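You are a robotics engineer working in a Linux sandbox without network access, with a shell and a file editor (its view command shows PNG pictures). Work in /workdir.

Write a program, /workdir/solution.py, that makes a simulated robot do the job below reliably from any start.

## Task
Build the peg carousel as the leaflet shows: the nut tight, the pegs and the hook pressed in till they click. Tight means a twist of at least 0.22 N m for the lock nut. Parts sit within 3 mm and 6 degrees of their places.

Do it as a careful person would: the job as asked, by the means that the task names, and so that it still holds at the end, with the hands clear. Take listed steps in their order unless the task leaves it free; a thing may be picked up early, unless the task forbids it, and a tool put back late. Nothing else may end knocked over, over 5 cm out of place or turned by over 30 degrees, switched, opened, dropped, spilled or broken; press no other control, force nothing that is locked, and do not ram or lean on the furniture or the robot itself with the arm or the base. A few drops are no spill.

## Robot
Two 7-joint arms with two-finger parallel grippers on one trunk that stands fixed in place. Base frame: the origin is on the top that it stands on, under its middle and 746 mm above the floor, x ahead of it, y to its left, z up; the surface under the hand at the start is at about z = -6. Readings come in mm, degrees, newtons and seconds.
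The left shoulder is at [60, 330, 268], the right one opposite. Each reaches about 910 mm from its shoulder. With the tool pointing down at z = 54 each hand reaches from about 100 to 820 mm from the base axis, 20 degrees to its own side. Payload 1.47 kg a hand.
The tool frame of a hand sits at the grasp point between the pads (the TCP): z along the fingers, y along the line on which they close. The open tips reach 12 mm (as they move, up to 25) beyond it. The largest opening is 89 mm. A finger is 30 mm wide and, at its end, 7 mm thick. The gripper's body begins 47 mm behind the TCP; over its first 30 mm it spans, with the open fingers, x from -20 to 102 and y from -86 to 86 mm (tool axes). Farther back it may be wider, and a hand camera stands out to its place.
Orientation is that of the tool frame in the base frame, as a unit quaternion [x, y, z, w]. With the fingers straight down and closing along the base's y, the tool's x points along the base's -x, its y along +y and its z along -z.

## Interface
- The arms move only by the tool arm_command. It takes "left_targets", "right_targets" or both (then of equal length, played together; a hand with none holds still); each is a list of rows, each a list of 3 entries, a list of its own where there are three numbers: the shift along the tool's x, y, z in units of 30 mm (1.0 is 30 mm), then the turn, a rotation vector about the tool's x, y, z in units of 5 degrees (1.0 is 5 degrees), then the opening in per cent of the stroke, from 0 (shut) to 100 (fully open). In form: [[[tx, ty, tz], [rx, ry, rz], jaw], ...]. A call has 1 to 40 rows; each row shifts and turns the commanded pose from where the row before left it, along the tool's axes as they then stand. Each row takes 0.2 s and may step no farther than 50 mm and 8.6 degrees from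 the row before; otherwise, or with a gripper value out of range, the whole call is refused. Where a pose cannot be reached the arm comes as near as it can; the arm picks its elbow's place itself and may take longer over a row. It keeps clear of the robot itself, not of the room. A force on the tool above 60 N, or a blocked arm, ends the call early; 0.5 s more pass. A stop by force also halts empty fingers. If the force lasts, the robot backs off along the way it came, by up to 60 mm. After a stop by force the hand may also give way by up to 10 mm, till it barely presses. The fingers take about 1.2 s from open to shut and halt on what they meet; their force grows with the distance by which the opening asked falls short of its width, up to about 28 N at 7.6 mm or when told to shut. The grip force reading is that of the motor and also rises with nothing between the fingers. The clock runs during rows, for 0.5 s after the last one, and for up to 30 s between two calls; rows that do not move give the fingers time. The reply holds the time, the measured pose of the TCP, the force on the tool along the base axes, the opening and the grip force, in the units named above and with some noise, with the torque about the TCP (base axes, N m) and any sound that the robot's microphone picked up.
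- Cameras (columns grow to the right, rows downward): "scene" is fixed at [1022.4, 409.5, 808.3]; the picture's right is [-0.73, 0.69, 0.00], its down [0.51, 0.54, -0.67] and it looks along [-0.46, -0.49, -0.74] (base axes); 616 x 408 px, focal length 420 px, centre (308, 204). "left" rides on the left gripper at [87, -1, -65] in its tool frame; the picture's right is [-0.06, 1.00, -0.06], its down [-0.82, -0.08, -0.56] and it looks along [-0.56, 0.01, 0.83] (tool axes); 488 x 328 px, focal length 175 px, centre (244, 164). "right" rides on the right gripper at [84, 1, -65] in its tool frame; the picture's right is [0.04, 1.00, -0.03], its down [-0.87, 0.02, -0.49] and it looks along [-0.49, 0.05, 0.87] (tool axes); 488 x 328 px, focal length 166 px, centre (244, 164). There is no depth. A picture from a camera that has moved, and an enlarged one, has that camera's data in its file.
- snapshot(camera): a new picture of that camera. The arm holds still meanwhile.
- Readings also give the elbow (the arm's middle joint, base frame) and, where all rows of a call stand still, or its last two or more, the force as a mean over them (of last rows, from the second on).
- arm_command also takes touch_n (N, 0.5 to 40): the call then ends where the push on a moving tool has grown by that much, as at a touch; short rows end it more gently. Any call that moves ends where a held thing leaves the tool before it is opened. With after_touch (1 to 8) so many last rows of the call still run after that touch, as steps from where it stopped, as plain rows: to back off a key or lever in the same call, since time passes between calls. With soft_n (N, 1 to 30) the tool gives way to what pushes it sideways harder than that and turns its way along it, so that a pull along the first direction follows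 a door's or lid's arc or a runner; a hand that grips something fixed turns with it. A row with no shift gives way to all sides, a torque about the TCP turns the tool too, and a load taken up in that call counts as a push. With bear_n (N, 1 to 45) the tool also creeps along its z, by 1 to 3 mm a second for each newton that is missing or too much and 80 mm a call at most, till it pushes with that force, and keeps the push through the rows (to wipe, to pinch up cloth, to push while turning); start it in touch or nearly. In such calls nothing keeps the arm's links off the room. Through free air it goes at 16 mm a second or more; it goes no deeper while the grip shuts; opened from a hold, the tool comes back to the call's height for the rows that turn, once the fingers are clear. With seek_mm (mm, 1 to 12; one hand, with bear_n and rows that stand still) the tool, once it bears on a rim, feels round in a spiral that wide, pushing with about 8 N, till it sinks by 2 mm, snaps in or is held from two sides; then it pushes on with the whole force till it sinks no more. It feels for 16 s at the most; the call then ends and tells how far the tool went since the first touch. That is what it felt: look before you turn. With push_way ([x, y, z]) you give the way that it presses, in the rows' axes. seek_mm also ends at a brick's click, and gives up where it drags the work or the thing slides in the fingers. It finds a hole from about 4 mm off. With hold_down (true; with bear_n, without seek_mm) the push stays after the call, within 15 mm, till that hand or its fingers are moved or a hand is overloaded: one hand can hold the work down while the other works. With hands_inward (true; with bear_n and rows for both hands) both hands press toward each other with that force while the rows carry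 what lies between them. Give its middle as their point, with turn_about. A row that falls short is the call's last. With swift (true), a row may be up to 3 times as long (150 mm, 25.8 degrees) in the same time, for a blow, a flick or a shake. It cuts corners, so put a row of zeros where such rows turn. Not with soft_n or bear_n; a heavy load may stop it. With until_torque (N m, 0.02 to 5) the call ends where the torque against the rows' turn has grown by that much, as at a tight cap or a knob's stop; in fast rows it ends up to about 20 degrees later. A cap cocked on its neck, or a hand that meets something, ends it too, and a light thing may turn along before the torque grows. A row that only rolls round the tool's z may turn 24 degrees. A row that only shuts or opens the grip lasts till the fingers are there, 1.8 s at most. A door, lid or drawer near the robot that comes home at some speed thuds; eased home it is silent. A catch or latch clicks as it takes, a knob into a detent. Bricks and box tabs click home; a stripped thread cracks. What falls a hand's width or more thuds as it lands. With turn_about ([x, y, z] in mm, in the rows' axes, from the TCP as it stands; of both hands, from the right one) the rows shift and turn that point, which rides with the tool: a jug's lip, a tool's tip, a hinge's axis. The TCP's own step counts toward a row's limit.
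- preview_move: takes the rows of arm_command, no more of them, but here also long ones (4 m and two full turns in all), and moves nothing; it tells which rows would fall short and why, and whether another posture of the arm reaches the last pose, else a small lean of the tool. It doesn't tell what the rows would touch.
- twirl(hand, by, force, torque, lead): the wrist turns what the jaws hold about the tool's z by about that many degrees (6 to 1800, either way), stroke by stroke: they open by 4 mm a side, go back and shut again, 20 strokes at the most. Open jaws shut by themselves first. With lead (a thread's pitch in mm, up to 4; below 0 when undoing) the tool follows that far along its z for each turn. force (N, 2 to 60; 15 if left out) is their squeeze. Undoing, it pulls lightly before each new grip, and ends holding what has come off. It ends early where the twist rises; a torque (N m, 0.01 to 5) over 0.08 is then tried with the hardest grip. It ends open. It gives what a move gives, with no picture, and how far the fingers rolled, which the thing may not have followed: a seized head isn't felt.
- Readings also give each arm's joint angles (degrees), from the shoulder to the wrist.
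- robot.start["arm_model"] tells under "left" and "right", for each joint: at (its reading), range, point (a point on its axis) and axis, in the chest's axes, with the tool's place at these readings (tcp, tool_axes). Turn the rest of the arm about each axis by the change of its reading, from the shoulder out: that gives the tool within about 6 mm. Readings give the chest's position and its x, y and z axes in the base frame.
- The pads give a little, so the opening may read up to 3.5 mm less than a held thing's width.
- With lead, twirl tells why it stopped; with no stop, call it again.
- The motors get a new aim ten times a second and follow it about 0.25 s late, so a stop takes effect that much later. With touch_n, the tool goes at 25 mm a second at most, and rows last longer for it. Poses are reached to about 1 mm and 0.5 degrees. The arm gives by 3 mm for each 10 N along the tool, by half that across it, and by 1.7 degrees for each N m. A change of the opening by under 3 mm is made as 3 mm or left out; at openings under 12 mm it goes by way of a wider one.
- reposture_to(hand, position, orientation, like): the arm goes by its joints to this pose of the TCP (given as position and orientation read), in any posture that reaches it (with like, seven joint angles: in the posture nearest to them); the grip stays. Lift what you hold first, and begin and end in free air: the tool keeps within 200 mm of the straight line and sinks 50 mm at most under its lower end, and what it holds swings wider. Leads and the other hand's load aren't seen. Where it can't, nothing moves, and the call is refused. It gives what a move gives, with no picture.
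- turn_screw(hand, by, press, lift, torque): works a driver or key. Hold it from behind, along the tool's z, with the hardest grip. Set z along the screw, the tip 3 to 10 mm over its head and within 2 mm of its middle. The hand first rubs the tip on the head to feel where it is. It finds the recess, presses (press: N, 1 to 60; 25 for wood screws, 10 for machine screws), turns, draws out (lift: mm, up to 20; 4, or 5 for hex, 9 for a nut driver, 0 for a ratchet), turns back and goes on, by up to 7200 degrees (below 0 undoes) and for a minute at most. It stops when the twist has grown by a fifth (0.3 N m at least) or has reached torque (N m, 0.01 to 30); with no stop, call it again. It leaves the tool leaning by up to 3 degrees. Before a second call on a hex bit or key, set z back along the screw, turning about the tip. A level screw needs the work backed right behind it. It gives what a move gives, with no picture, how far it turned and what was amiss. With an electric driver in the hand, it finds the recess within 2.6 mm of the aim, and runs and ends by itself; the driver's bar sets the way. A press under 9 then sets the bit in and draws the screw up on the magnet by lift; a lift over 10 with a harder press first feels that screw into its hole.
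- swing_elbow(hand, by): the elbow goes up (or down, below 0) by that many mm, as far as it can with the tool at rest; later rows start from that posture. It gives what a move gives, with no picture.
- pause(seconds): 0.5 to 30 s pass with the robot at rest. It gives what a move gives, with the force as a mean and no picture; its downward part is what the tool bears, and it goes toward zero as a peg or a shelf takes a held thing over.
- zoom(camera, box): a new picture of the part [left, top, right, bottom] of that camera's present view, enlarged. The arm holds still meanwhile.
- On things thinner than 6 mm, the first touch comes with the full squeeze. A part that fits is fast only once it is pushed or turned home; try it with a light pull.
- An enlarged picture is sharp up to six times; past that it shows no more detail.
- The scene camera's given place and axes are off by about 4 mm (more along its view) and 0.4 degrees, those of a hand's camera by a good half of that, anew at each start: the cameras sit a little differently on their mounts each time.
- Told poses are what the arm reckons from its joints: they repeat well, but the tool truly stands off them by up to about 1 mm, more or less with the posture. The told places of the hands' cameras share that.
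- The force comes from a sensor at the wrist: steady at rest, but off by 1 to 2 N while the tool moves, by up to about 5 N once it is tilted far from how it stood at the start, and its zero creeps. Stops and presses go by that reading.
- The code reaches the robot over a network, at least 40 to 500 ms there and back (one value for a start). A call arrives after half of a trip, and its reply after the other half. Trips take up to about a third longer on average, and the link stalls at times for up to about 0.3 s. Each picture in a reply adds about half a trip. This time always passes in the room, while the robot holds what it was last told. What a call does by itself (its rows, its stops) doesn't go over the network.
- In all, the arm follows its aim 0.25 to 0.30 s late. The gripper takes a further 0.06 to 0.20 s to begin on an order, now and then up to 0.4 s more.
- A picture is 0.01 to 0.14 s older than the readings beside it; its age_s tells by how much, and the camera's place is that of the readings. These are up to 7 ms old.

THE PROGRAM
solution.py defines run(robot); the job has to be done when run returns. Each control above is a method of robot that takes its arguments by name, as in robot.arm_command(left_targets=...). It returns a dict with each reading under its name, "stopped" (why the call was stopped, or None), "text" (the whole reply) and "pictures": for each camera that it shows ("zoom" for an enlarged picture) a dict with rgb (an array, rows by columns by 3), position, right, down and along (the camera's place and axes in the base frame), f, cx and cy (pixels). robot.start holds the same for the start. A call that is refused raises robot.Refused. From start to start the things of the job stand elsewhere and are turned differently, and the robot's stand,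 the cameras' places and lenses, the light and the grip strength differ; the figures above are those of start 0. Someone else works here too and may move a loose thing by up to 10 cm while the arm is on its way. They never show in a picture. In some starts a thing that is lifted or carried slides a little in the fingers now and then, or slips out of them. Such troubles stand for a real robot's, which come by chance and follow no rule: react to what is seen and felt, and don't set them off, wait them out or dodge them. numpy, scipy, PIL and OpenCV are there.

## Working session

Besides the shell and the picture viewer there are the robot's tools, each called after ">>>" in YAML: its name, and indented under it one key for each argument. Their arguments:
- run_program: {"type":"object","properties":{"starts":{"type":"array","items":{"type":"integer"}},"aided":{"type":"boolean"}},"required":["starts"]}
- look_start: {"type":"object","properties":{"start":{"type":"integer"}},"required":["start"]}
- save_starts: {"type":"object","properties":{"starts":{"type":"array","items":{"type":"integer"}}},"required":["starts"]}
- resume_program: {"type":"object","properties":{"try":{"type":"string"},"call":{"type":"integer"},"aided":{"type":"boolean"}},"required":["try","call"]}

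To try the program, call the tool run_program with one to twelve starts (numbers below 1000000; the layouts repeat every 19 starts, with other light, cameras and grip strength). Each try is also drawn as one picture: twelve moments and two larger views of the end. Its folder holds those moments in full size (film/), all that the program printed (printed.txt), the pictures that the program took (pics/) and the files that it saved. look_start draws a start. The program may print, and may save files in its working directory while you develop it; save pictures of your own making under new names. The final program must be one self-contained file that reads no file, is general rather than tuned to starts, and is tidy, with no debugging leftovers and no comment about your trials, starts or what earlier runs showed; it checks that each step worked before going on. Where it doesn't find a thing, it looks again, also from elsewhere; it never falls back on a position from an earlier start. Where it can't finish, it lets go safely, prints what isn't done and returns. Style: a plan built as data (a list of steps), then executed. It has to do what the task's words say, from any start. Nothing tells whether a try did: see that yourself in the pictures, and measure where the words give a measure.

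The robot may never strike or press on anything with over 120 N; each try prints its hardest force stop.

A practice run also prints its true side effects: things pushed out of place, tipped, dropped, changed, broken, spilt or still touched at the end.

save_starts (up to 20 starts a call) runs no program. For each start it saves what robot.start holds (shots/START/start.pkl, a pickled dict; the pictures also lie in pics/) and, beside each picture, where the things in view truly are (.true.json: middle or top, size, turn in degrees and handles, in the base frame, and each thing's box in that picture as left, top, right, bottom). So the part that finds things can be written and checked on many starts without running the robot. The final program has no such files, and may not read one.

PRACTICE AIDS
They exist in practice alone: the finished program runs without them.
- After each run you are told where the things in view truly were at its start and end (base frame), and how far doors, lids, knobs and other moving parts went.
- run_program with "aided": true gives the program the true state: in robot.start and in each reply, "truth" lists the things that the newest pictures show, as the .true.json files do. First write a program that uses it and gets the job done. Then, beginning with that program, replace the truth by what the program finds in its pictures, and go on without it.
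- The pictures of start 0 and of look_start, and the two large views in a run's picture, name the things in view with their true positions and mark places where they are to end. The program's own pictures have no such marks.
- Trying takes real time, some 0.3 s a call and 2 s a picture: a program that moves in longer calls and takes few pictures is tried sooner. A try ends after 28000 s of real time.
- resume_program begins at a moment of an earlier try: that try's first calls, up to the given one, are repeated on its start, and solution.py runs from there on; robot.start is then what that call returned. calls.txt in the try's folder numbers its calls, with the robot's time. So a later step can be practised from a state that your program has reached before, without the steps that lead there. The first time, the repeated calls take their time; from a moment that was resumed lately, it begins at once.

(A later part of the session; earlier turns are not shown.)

>>> run_program:
  starts: [37,25,36,30,24,22,20,21,34,33]
  aided: true

```text
start 37: the program ran to its end; ended at 1977 s after 1101 calls; force stops 0; side effects: none; picture: runs/036_start37/film.png
truly, at the start (base frame, mm): carousel arm middle [649.0, -289.0, 26.0], turned 91.0 degrees; carousel arm middle [676.0, -139.0, 10.0], turned -165.0 degrees; carousel arm middle [578.0, -239.0, 26.0], turned -114.0 degrees; carousel arm middle [469.0, -195.0, 16.0], turned 170.0 degrees; carousel arm middle [481.0, -293.0, 26.0], turned 91.0 degrees; carousel arm middle [439.0, -294.0, 26.0], turned 91.0 degrees; hanging peg middle [430.0, 201.0, 50.0], turned 24.0 degrees; hanging peg middle [475.0, 249.0, 50.0], turned -62.0 degrees; hanging peg middle [521.0, 250.0, 50.0], turned -170.0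 degrees; hanging peg middle [522.0, 154.0, 50.0], turned 0.0 degrees; hanging peg middle [567.0, 251.0, 50.0], turned -145.0 degrees; hanging peg middle [604.0, 217.0, 19.0], turned 123.0 degrees; hanging peg middle [477.0, 153.0, 50.0], turned 25.0 degrees; hanging peg middle [601.0, 252.0, 19.0], turned -108.0 degrees; hanging peg middle [365.0, 128.0, 7.0], turned -4.0 degrees; hanging peg middle [429.0, 249.0, 50.0], turned 22.0 degrees
truly, at the end (base frame, mm): carousel arm middle [536.0, -118.0, 68.0], turned -93.0 degrees; carousel arm middle [543.0, 27.0, 68.0], turned 88.0 degrees; carousel arm middle [479.0, -6.0, 68.0], turned 147.0 degrees; carousel arm middle [605.0, -12.0, 68.0], turned 28.0 degrees; carousel arm middle [601.0, -86.0, 68.0], turned -33.0 degrees; carousel arm middle [475.0, -79.0, 68.0], turned -153.0 degrees; hanging peg middle [478.0, -78.0, 59.0], turned -10.0 degrees; hanging peg middle [543.0, 24.0, 59.0], turned -80.0 degrees; hanging peg middle [481.0, -8.0, 59.0], turned 140.0 degrees; hanging peg middle [603.0, -13.0, 59.0], turned 0.0 degrees; hanging peg middle [599.0, -84.0, 59.0], turned -135.0 degrees; hanging peg middle [537.0, -116.0, 59.0], turned -75.0 degrees; hanging peg middle [545.0, 70.0, 59.0], turned 8.0 degrees; hanging peg middle [437.0, -99.0, 59.0], turned -166.0 degrees; hanging peg middle [638.0, -109.0, 59.0], turned 98.0 degrees; hanging peg middle [643.0, 8.0, 59.0], turned -56.0 degrees
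GAP lock nut [118.3 52.9 -53.7]
GAP lock nut [118.6 53.0 -54.1]
end 3317 s 1101 calls

start 25: the program ran to its end; ended at 2440 s after 1258 calls; force stops 0; side effects: peg carousel red peg3 on the floor; picture: runs/036_start25/film.png
truly, at the start (base frame, mm): carousel arm middle [552.0, -433.0, 18.0], turned 70.0 degrees; carousel arm middle [505.0, -371.0, 20.0], turned 75.0 degrees; carousel arm middle [508.0, -249.0, 10.0], turned 163.0 degrees; carousel arm middle [300.0, -436.0, 5.0], turned 1.0 degrees; carousel arm middle [415.0, -418.0, 19.0], turned 3.0 degrees; carousel arm middle [398.0, -205.0, 10.0], turned 98.0 degrees; hanging peg middle [469.0, 150.0, 44.0], turned 68.0 degrees; hanging peg middle [591.0, 68.0, 44.0], turned -111.0 degrees; hanging peg middle [526.0, 184.0, 44.0], turned 24.0 degrees; hanging peg middle [482.0, 196.0, 44.0], turned 74.0 degrees; hanging peg middle [615.0, 161.0, 44.0], turned 134.0 degrees; hanging peg middle [659.0, 68.0, 13.0], turned -124.0 degrees; hanging peg middle [546.0, 80.0, 44.0], turned 139.0 degrees; hanging peg middle [502.0, 91.0, 44.0], turned -155.0 degrees; hanging peg middle [568.0, 31.0, 13.0], turned 165.0 degrees; hanging peg middle [600.0, 117.0, 13.0], turned 112.0 degrees
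truly, at the end (base frame, mm): carousel arm middle [461.0, -60.0, 62.0], turned 130.0 degrees; carousel arm middle [487.0, -185.0, 62.0], turned -106.0 degrees; carousel arm middle [437.0, -130.0, 62.0], turned -169.0 degrees; carousel arm middle [533.0, -47.0, 62.0], turned 70.0 degrees; carousel arm middle [580.0, -102.0, 62.0], turned 11.0 degrees; carousel arm middle [556.0, -171.0, 62.0], turned -49.0 degrees; hanging peg middle [577.0, -103.0, 52.0], turned 109.0 degrees; hanging peg middle [554.0, -169.0, 52.0], turned -177.0 degrees; hanging peg middle [532.0, -50.0, 52.0], turned 34.0 degrees; hanging peg middle [463.0, -63.0, 52.0], turned 24.0 degrees; hanging peg middle [440.0, -129.0, 52.0], turned 128.0 degrees; hanging peg middle [488.0, -183.0, 52.0], turned 0.0 degrees; hanging peg middle [622.0, -94.0, 52.0], turned 60.0 degrees; hanging peg middle [547.0, -7.0, 52.0], turned -173.0 degrees; hanging peg middle [937.0, -350.0, -740.0], turned 93.0 degrees; hanging peg middle [584.0, -203.0, 52.0], turned 124.0 degrees
GAP red peg [158.2 -22.2 -52.2]
to [-130.7 100.2 -46.2]
FAILED 25
FAILED 31
FAILED 39
end 3912 s 1258 calls

start 36: the program ran to its end; ended at 1942 s after 1199 calls; force stops 0; side effects: none; picture: runs/036_start36/film.png
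truly, at the start (base frame, mm): carousel arm middle [610.0, -273.0, 21.0], turned 88.0 degrees; carousel arm middle [568.0, -271.0, 21.0], turned 88.0 degrees; carousel arm middle [494.0, -203.0, 16.0], turned 98.0 degrees; carousel arm middle [633.0, -162.0, 6.0], turned 24.0 degrees; carousel arm middle [439.0, -257.0, 20.0], turned 138.0 degrees; carousel arm middle [391.0, -320.0, 21.0], turned 77.0 degrees; hanging peg middle [466.0, 180.0, 45.0], turned 58.0 degrees; hanging peg middle [565.0, 222.0, 14.0], turned -73.0 degrees; hanging peg middle [516.0, 274.0, 45.0], turned 19.0 degrees; hanging peg middle [514.0, 226.0, 45.0], turned -4.0 degrees; hanging peg middle [424.0, 277.0, 45.0], turned 10.0 degrees; hanging peg middle [600.0, 175.0, 14.0], turned -120.0 degrees; hanging peg middle [562.0, 272.0, 45.0], turned -133.0 degrees; hanging peg middle [420.0, 181.0, 45.0], turned -84.0 degrees; hanging peg middle [396.0, 147.0, 14.0], turned -75.0 degrees; hanging peg middle [422.0, 229.0, 45.0], turned -1.0 degrees
truly, at the end (base frame, mm): carousel arm middle [508.0, -95.0, 63.0], turned -96.0 degrees; carousel arm middle [575.0, -66.0, 63.0], turned -37.0 degrees; carousel arm middle [459.0, 21.0, 63.0], turned 143.0 degrees; carousel arm middle [526.0, 50.0, 63.0], turned 83.0 degrees; carousel arm middle [450.0, -51.0, 63.0], turned -157.0 degrees; carousel arm middle [584.0, 6.0, 63.0], turned 23.0 degrees; hanging peg middle [461.0, 20.0, 54.0], turned 56.0 degrees; hanging peg middle [526.0, 47.0, 54.0], turned -44.0 degrees; hanging peg middle [581.0, 5.0, 54.0], turned -30.0 degrees; hanging peg middle [453.0, -50.0, 54.0], turned -7.0 degrees; hanging peg middle [573.0, -64.0, 54.0], turned 18.0 degrees; hanging peg middle [509.0, -92.0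, 54.0], turned -86.0 degrees; hanging peg middle [410.0, -68.0, 54.0], turned -154.0 degrees; hanging peg middle [624.0, 23.0, 54.0], turned -89.0 degrees; hanging peg middle [610.0, -92.0, 54.0], turned 17.0 degrees; hanging peg middle [424.0, 47.0, 54.0], turned -52.0 degrees
end 3254 s 1199 calls

start 30: the program ran to its end; ended at 2327 s after 1403 calls; force stops 0; side effects: none; picture: runs/036_start30/film.png
truly, at the start (base frame, mm): carousel arm middle [537.0, -374.0, 26.0], turned 57.0 degrees; carousel arm middle [519.0, -518.0, 4.0], turned -5.0 degrees; carousel arm middle [481.0, -362.0, 26.0], turned 76.0 degrees; carousel arm middle [635.0, -207.0, 10.0], turned 42.0 degrees; carousel arm middle [383.0, -421.0, 26.0], turned 77.0 degrees; carousel arm middle [337.0, -353.0, 25.0], turned 59.0 degrees; hanging peg middle [398.0, 89.0, 8.0], turned 11.0 degrees; hanging peg middle [562.0, 134.0, 50.0], turned 172.0 degrees; hanging peg middle [496.0, 51.0, 50.0], turned 161.0 degrees; hanging peg middle [507.0, 97.0, 50.0], turned -123.0 degrees; hanging peg middle [451.0, 61.0, 50.0], turned 165.0 degrees; hanging peg middle [692.0, 107.0, 19.0], turned 68.0 degrees; hanging peg middle [473.0, 154.0, 50.0], turned 28.0 degrees; hanging peg middle [607.0, 124.0, 50.0], turned -125.0 degrees; hanging peg middle [518.0, 144.0, 50.0], turned 100.0 degrees; hanging peg middle [541.0, 40.0, 50.0], turned 11.0 degrees
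truly, at the end (base frame, mm): carousel arm middle [579.0, -138.0, 68.0], turned 15.0 degrees; carousel arm middle [528.0, -87.0, 68.0], turned 75.0 degrees; carousel arm middle [491.0, -228.0, 68.0], turned -104.0 degrees; carousel arm middle [439.0, -176.0, 68.0], turned -165.0 degrees; carousel arm middle [458.0, -106.0, 68.0], turned 134.0 degrees; carousel arm middle [561.0, -209.0, 68.0], turned -45.0 degrees; hanging peg middle [528.0, -90.0, 58.0], turned 18.0 degrees; hanging peg middle [442.0, -176.0, 58.0], turned 111.0 degrees; hanging peg middle [577.0, -139.0, 58.0], turned -140.0 degrees; hanging peg middle [460.0, -108.0, 58.0], turned -125.0 degrees; hanging peg middle [559.0, -207.0, 58.0], turned 134.0 degrees; hanging peg middle [492.0, -225.0, 58.0], turned -143.0 degrees; hanging peg middle [428.0, -75.0, 58.0], turned 136.0 degrees; hanging peg middle [398.0, -188.0, 58.0], turned 158.0 degrees; hanging peg middle [539.0, -45.0, 58.0], turned 99.0 degrees; hanging peg middle [541.0, 40.0, 50.0], turned 11.0 degrees
GAP lock nut [147.0 10.9 -53.6]
to [110.0 99.7 -52.6]
FAILED 28
FAILED 34
end 3788 s 1403 calls

start 24: the program ran to its end; ended at 1809 s after 1018 calls; force stops 0; side effects: none; picture: runs/036_start24/film.png
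truly, at the start (base frame, mm): carousel arm middle [640.0, -295.0, 19.0], turned 94.0 degrees; carousel arm middle [598.0, -298.0, 19.0], turned 94.0 degrees; carousel arm middle [511.0, -303.0, 9.0], turned 157.0 degrees; carousel arm middle [684.0, -384.0, -2.0], turned 20.0 degrees; carousel arm middle [617.0, -188.0, 9.0], turned -150.0 degrees; carousel arm middle [383.0, -347.0, 4.0], turned 84.0 degrees; hanging peg middle [400.0, 185.0, 43.0], turned 54.0 degrees; hanging peg middle [443.0, 236.0, 43.0], turned -131.0 degrees; hanging peg middle [569.0, 242.0, 12.0], turned 30.0 degrees; hanging peg middle [495.0, 143.0, 43.0], turned -111.0 degrees; hanging peg middle [397.0, 233.0, 43.0], turned 5.0 degrees; hanging peg middle [540.0, 146.0, 43.0], turned -19.0 degrees; hanging peg middle [534.0, 242.0, 43.0], turned -66.0 degrees; hanging peg middle [403.0, 137.0, 43.0], turned 174.0 degrees; hanging peg middle [537.0, 194.0, 43.0], turned 12.0 degrees; hanging peg middle [574.0, 181.0, 12.0], turned -168.0 degrees
truly, at the end (base frame, mm): carousel arm middle [518.0, -129.0, 61.0], turned -92.0 degrees; carousel arm middle [583.0, -94.0, 61.0], turned -32.0 degrees; carousel arm middle [457.0, -91.0, 61.0], turned -152.0 degrees; carousel arm middle [458.0, -18.0, 61.0], turned 148.0 degrees; carousel arm middle [585.0, -21.0, 61.0], turned 28.0 degrees; carousel arm middle [522.0, 17.0, 61.0], turned 89.0 degrees; hanging peg middle [580.0, -92.0, 51.0], turned 3.0 degrees; hanging peg middle [461.0, -19.0, 51.0], turned 179.0 degrees; hanging peg middle [522.0, 14.0, 51.0], turned 99.0 degrees; hanging peg middle [582.0, -23.0, 51.0], turned -161.0 degrees; hanging peg middle [459.0, -90.0, 51.0], turned -75.0 degrees; hanging peg middle [518.0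, -126.0, 51.0], turned -85.0 degrees; hanging peg middle [623.0, -1.0, 51.0], turned -57.0 degrees; hanging peg middle [422.0, 5.0, 51.0], turned 153.0 degrees; hanging peg middle [419.0, -112.0, 51.0], turned -53.0 degrees; hanging peg middle [620.0, -116.0, 51.0], turned 134.0 degrees
end 3132 s 1018 calls

start 22: the program ran to its end; ended at 1686 s after 994 calls; force stops 0; side effects: none; picture: runs/036_start22/film.png
truly, at the start (base frame, mm): carousel arm middle [637.0, -276.0, 20.0], turned 98.0 degrees; carousel arm middle [563.0, -225.0, 19.0], turned -98.0 degrees; carousel arm middle [460.0, -207.0, 10.0], turned 175.0 degrees; carousel arm middle [512.0, -293.0, 20.0], turned 98.0 degrees; carousel arm middle [470.0, -299.0, 20.0], turned 98.0 degrees; carousel arm middle [453.0, -393.0, 5.0], turned -164.0 degrees; hanging peg middle [506.0, 156.0, 44.0], turned -70.0 degrees; hanging peg middle [612.0, 173.0, 8.0], turned 7.0 degrees; hanging peg middle [369.0, 137.0, 44.0], turned -157.0 degrees; hanging peg middle [460.0, 150.0, 44.0], turned 146.0 degrees; hanging peg middle [521.0, 261.0, 13.0], turned -89.0 degrees; hanging peg middle [553.0, 171.0, 13.0], turned 159.0 degrees; hanging peg middle [527.0, 210.0, 13.0], turned 178.0 degrees; hanging peg middle [362.0, 185.0, 44.0], turned 167.0 degrees; hanging peg middle [455.0, 102.0, 13.0], turned -2.0 degrees; hanging peg middle [447.0, 245.0, 44.0], turned -32.0 degrees
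truly, at the end (base frame, mm): carousel arm middle [504.0, -119.0, 62.0], turned -87.0 degrees; carousel arm middle [498.0, 26.0, 62.0], turned 92.0 degrees; carousel arm middle [436.0, -13.0, 62.0], turned 153.0 degrees; carousel arm middle [565.0, -80.0, 62.0], turned -28.0 degrees; carousel arm middle [439.0, -86.0, 62.0], turned -147.0 degrees; carousel arm middle [562.0, -7.0, 62.0], turned 32.0 degrees; hanging peg middle [559.0, -8.0, 52.0], turned -103.0 degrees; hanging peg middle [504.0, -116.0, 52.0], turned -6.0 degrees; hanging peg middle [438.0, -14.0, 52.0], turned 153.0 degrees; hanging peg middle [498.0, 24.0, 52.0], turned 157.0 degrees; hanging peg middle [563.0, -79.0, 52.0], turned -129.0 degrees; hanging peg middle [441.0, -84.0, 52.0], turned -142.0 degrees; hanging peg middle [496.0, 70.0, 52.0], turned -14.0 degrees; hanging peg middle [603.0, -100.0, 52.0], turned 146.0 degrees; hanging peg middle [506.0, -162.0, 52.0], turned 38.0 degrees; hanging peg middle [598.0, 16.0, 52.0], turned -112.0 degrees
GAP red peg [152.2 23.1 -50.9]
to [-130.0 100.0 -48.7]
end 2885 s 994 calls

start 20: the program ran to its end; ended at 1750 s after 1109 calls; force stops 0; side effects: none; picture: runs/036_start20/film.png
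truly, at the start (base frame, mm): carousel arm middle [586.0, -306.0, 19.0], turned 86.0 degrees; carousel arm middle [686.0, -115.0, 1.0], turned 109.0 degrees; carousel arm middle [544.0, -245.0, 17.0], turned 81.0 degrees; carousel arm middle [503.0, -238.0, 17.0], turned 81.0 degrees; carousel arm middle [555.0, -136.0, 7.0], turned 16.0 degrees; carousel arm middle [420.0, -225.0, 17.0], turned 81.0 degrees; hanging peg middle [628.0, 193.0, 41.0], turned 174.0 degrees; hanging peg middle [553.0, 303.0, 41.0], turned 66.0 degrees; hanging peg middle [492.0, 216.0, 41.0], turned -50.0 degrees; hanging peg middle [671.0, 217.0, 10.0], turned 2.0 degrees; hanging peg middle [787.0, 282.0, -2.0], turned -23.0 degrees; hanging peg middle [498.0, 168.0, 10.0], turned 177.0 degrees; hanging peg middle [430.0, 310.0, -2.0], turned 3.0 degrees; hanging peg middle [538.0, 208.0, 41.0], turned 22.0 degrees; hanging peg middle [695.0, 274.0, 10.0], turned 83.0 degrees; hanging peg middle [598.0, 296.0, 41.0], turned -159.0 degrees
truly, at the end (base frame, mm): carousel arm middle [510.0, 51.0, 59.0], turned 138.0 degrees; carousel arm middle [633.0, 24.0, 59.0], turned 18.0 degrees; carousel arm middle [618.0, -46.0, 59.0], turned -42.0 degrees; carousel arm middle [495.0, -21.0, 59.0], turned -162.0 degrees; carousel arm middle [579.0, 73.0, 59.0], turned 78.0 degrees; carousel arm middle [549.0, -69.0, 59.0], turned -101.0 degrees; hanging peg middle [631.0, 24.0, 50.0], turned 171.0 degrees; hanging peg middle [579.0, 71.0, 50.0], turned 64.0 degrees; hanging peg middle [512.0, 49.0, 50.0], turned -68.0 degrees; hanging peg middle [616.0, -45.0, 50.0], turned 148.0 degrees; hanging peg middle [550.0, -66.0, 50.0], turned -111.0 degrees; hanging peg middle [498.0, -20.0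, 50.0], turned 22.0 degrees; hanging peg middle [541.0, -112.0, 50.0], turned 98.0 degrees; hanging peg middle [588.0, 116.0, 49.0], turned 35.0 degrees; hanging peg middle [650.0, -76.0, 50.0], turned 34.0 degrees; hanging peg middle [477.0, 80.0, 49.0], turned 169.0 degrees
end 2971 s 1109 calls

start 21: the program ran to its end; ended at 1737 s after 1008 calls; force stops 0; side effects: none; picture: runs/036_start21/film.png
truly, at the start (base frame, mm): carousel arm middle [563.0, -134.0, 25.0], turned -98.0 degrees; carousel arm middle [516.0, -101.0, 25.0], turned 77.0 degrees; carousel arm middle [475.0, -91.0, 25.0], turned 77.0 degrees; carousel arm middle [457.0, 9.0, 16.0], turned -20.0 degrees; carousel arm middle [393.0, -73.0, 25.0], turned 77.0 degrees; carousel arm middle [352.0, -63.0, 25.0], turned 77.0 degrees; hanging peg middle [553.0, 398.0, 50.0], turned 172.0 degrees; hanging peg middle [518.0, 455.0, 50.0], turned -153.0 degrees; hanging peg middle [452.0, 372.0, 50.0], turned 109.0 degrees; hanging peg middle [542.0, 351.0, 50.0], turned -13.0 degrees; hanging peg middle [608.0, 435.0, 50.0], turned 1.0 degrees; hanging peg middle [645.0, 337.0, 19.0], turned -134.0 degrees; hanging peg middle [450.0, 492.0, 18.0], turned 77.0 degrees; hanging peg middle [587.0, 341.0, 50.0], turned -106.0 degrees; hanging peg middle [635.0, 406.0, 19.0], turned -151.0 degrees; hanging peg middle [594.0, 308.0, 19.0], turned 163.0 degrees
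truly, at the end (base frame, mm): carousel arm middle [461.0, 207.0, 67.0], turned 133.0 degrees; carousel arm middle [581.0, 170.0, 67.0], turned 13.0 degrees; carousel arm middle [490.0, 84.0, 67.0], turned -106.0 degrees; carousel arm middle [532.0, 223.0, 67.0], turned 73.0 degrees; carousel arm middle [561.0, 101.0, 67.0], turned -46.0 degrees; carousel arm middle [440.0, 137.0, 67.0], turned -166.0 degrees; hanging peg middle [463.0, 205.0, 58.0], turned 123.0 degrees; hanging peg middle [531.0, 220.0, 58.0], turned -171.0 degrees; hanging peg middle [443.0, 138.0, 58.0], turned 74.0 degrees; hanging peg middle [579.0, 170.0, 58.0], turned -17.0 degrees; hanging peg middle [559.0, 103.0, 58.0], turned -63.0 degrees; hanging peg middle [491.0, 87.0, 58.0], turned -5.0 degrees; hanging peg middle [478.0, 43.0, 58.0], turned 80.0 degrees; hanging peg middle [398.0, 127.0, 58.0], turned -171.0 degrees; hanging peg middle [545.0, 264.0, 58.0], turned 177.0 degrees; hanging peg middle [591.0, 70.0, 58.0], turned 138.0 degrees
end 2907 s 1008 calls

start 34: the program ran to its end; ended at 1440 s after 938 calls; force stops 0; side effects: none; picture: runs/036_start34/film.png
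truly, at the start (base frame, mm): carousel arm middle [676.0, -147.0, 21.0], turned -92.0 degrees; carousel arm middle [609.0, -140.0, 22.0], turned 118.0 degrees; carousel arm middle [647.0, -37.0, 8.0], turned 42.0 degrees; carousel arm middle [540.0, -177.0, 22.0], turned 105.0 degrees; carousel arm middle [485.0, -171.0, 21.0], turned 92.0 degrees; carousel arm middle [459.0, -236.0, 22.0], turned 107.0 degrees; hanging peg middle [344.0, 233.0, 47.0], turned -22.0 degrees; hanging peg middle [376.0, 291.0, 47.0], turned -52.0 degrees; hanging peg middle [363.0, 338.0, 47.0], turned -31.0 degrees; hanging peg middle [433.0, 257.0, 47.0], turned 111.0 degrees; hanging peg middle [477.0, 269.0, 47.0], turned 106.0 degrees; hanging peg middle [548.0, 294.0, 15.0], turned -114.0 degrees; hanging peg middle [319.0, 326.0, 47.0], turned -114.0 degrees; hanging peg middle [332.0, 279.0, 47.0], turned -120.0 degrees; hanging peg middle [388.0, 245.0, 47.0], turned 85.0 degrees; hanging peg middle [529.0, 252.0, 15.0], turned 161.0 degrees
truly, at the end (base frame, mm): carousel arm middle [484.0, 138.0, 64.0], turned 101.0 degrees; carousel arm middle [566.0, 43.0, 64.0], turned -19.0 degrees; carousel arm middle [429.0, 91.0, 64.0], turned 160.0 degrees; carousel arm middle [510.0, -5.0, 64.0], turned -79.0 degrees; carousel arm middle [442.0, 20.0, 64.0], turned -139.0 degrees; carousel arm middle [552.0, 114.0, 64.0], turned 40.0 degrees; hanging peg middle [444.0, 22.0, 55.0], turned -87.0 degrees; hanging peg middle [431.0, 90.0, 55.0], turned -72.0 degrees; hanging peg middle [484.0, 136.0, 55.0], turned -95.0 degrees; hanging peg middle [550.0, 112.0, 55.0], turned 123.0 degrees; hanging peg middle [564.0, 44.0, 55.0], turned 85.0 degrees; hanging peg middle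 [510.0, -2.0, 55.0], turned -172.0 degrees; hanging peg middle [388.0, 106.0, 55.0], turned -121.0 degrees; hanging peg middle [585.0, 142.0, 55.0], turned -109.0 degrees; hanging peg middle [476.0, 181.0, 55.0], turned 97.0 degrees; hanging peg middle [518.0, -47.0, 55.0], turned 98.0 degrees
GAP lock nut [120.2 25.6 -53.2]
to [-129.9 99.7 -52.8]
end 2471 s 938 calls

start 33: the program ran to its end; ended at 1998 s after 1006 calls; force stops 0; side effects: none; picture: runs/036_start33/film.png
truly, at the start (base frame, mm): carousel arm middle [640.0, 50.0, 5.0], turned 26.0 degrees; carousel arm middle [622.0, -79.0, 17.0], turned 104.0 degrees; carousel arm middle [708.0, -114.0, 8.0], turned -22.0 degrees; carousel arm middle [541.0, -99.0, 17.0], turned 104.0 degrees; carousel arm middle [464.0, -209.0, 1.0], turned 21.0 degrees; carousel arm middle [449.0, -74.0, 17.0], turned 46.0 degrees; hanging peg middle [432.0, 383.0, 42.0], turned -51.0 degrees; hanging peg middle [372.0, 276.0, 10.0], turned -177.0 degrees; hanging peg middle [399.0, 326.0, 42.0], turned 79.0 degrees; hanging peg middle [530.0, 418.0, 10.0], turned 162.0 degrees; hanging peg middle [466.0, 441.0, 42.0], turned 86.0 degrees; hanging peg middle [388.0, 372.0, 42.0], turned 41.0 degrees; hanging peg middle [332.0, 408.0, 42.0], turned -79.0 degrees; hanging peg middle [354.0, 315.0, 42.0], turned 104.0 degrees; hanging peg middle [477.0, 394.0, 42.0], turned 137.0 degrees; hanging peg middle [559.0, 327.0, 10.0], turned 4.0 degrees
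truly, at the end (base frame, mm): carousel arm middle [451.0, 97.0, 59.0], turned -138.0 degrees; carousel arm middle [520.0, 75.0, 59.0], turned -78.0 degrees; carousel arm middle [436.0, 169.0, 59.0], turned 161.0 degrees; carousel arm middle [574.0, 123.0, 59.0], turned -18.0 degrees; carousel arm middle [559.0, 194.0, 59.0], turned 42.0 degrees; carousel arm middle [490.0, 217.0, 59.0], turned 102.0 degrees; hanging peg middle [557.0, 192.0, 50.0], turned -97.0 degrees; hanging peg middle [571.0, 124.0, 50.0], turned 156.0 degrees; hanging peg middle [438.0, 168.0, 50.0], turned 46.0 degrees; hanging peg middle [519.0, 77.0, 50.0], turned 165.0 degrees; hanging peg middle [453.0, 99.0, 50.0], turned 21.0 degrees; hanging peg middle [490.0, 214.0, 50.0], turned -5.0 degrees; hanging peg middle [481.0, 259.0, 50.0], turned -140.0 degrees; hanging peg middle [591.0, 223.0, 50.0], turned 43.0 degrees; hanging peg middle [419.0, 68.0, 50.0], turned 73.0 degrees; hanging peg middle [529.0, 32.0, 50.0], turned 100.0 degrees
end 3434 s 1006 calls
```

```bash
cd /workdir && ls && wc -l src/*.py
```

```text
dev
pics
runs
shots
solution.py
src
start0
tmp
   145 src/a_base.py
   171 src/b_shapes.py
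   198 src/c_photo.py
   156 src/d_parts.py
   180 src/e_find.py
   238 src/f_hand.py
   124 src/g_scene.py
   446 src/h_plan.py
   530 src/i_cell.py
    59 src/j_run.py
  2247 total
```

```bash
cd /workdir && ls runs | tail -25 && grep -n "==== STEP" runs/036_start25/log.txt | head -60
```

```text
033_start149
033_start150
033_start151
033_start152
033_start153
033_start154
033_start155
033_start156
033_start157
034_start130
034_start133
034_start135
034_start136
034_start138
034_start151
036_start20
036_start21
036_start22
036_start24
036_start25
036_start30
036_start33
036_start34
036_start36
036_start37
1:   0    0   ==== STEP 0 find the hub t 0.00
5:   9    3   ==== STEP 1 measure the hub t 11.50
27:  45   23   ==== STEP 2 find the parts t 48.70
64: 181   65   ==== STEP 3 set in arm 1 t 95.10
101: 268   96   ==== STEP 4 set in arm 2 t 172.10
132: 333  122   ==== STEP 5 set in arm 3 t 221.50
166: 408  149   ==== STEP 6 set in arm 4 t 270.80
211: 488  183   ==== STEP 7 set in arm 5 t 326.60
263: 609  224   ==== STEP 8 gap t 402.90
284: 662  242   ==== STEP 9 set in the last arm t 444.50
414: 936  353   ==== STEP 10 free what lies under the rack t 667.30
594:1327  486   ==== STEP 11 set the lock nut on t 947.10
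634:1382  512   ==== STEP 12 tighten the lock nut t 995.90
719:1839  579   ==== STEP 13 set in yellow peg 1 t 1149.10
776:1953  622   ==== STEP 14 set in yellow peg 2 t 1232.30
811:2007  642   ==== STEP 15 set in yellow peg 3 t 1273.80
846:2058  662   ==== STEP 16 set in yellow peg 4 t 1314.00
883:2111  684   ==== STEP 17 set in yellow peg 5 t 1355.10
918:2163  704   ==== STEP 18 set in yellow peg 6 t 1394.90
949:2208  720   ==== STEP 19 press in yellow peg 1 t 1428.50
967:2241  730   ==== STEP 20 press in yellow peg 2 t 1449.10
982:2262  737   ==== STEP 21 press in yellow peg 3 t 1459.90
1000:2298  746   ==== STEP 22 press in yellow peg 4 t 1474.00
1015:2319  753   ==== STEP 23 press in yellow peg 5 t 1484.90
1030:2339  760   ==== STEP 24 press in yellow peg 6 t 1496.00
1045:2358  767   ==== STEP 25 set in red peg 1 t 1506.60
1125:2498  805   ==== STEP 26 set in red peg 2 t 1597.10
1247:2830  916   ==== STEP 27 set in red peg 3 t 1831.20
1279:2883  933   ==== STEP 28 set in red peg 4 t 1867.50
1317:2947  956   ==== STEP 29 set in red peg 5 t 1912.00
1351:3001  975   ==== STEP 30 set in red peg 6 t 1950.80
1387:3061  995   ==== STEP 31 press in red peg 1 t 1989.00
4109:3061  995   ==== STEP 32 press in red peg 2 t 1989.00
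4137:3138 1015   ==== STEP 33 press in red peg 3 t 2026.80
4161:3209 1031   ==== STEP 34 press in red peg 4 t 2059.80
4186:3284 1048   ==== STEP 35 press in red peg 5 t 2093.20
4210:3354 1064   ==== STEP 36 press in red peg 6 t 2124.90
4238:3440 1083   ==== STEP 37 set the hook on t 2160.50
4299:3582 1129   ==== STEP 38 press the hook in t 2249.20
4317:3609 1139   ==== STEP 39 straighten arm 1 t 2269.50
7240:3662 1180   ==== STEP 40 straighten arm 2 t 2272.80
7281:3738 1203   ==== STEP 41 straighten arm 3 t 2346.70
7289:3740 1205   ==== STEP 42 straighten arm 4 t 2346.70
7297:3743 1207   ==== STEP 43 straighten arm 5 t 2346.70
7339:3819 1231   ==== STEP 44 straighten arm 6 t 2391.20
7384:3912 1258   ==== STEP 45 take the hands away t 2438.70
```

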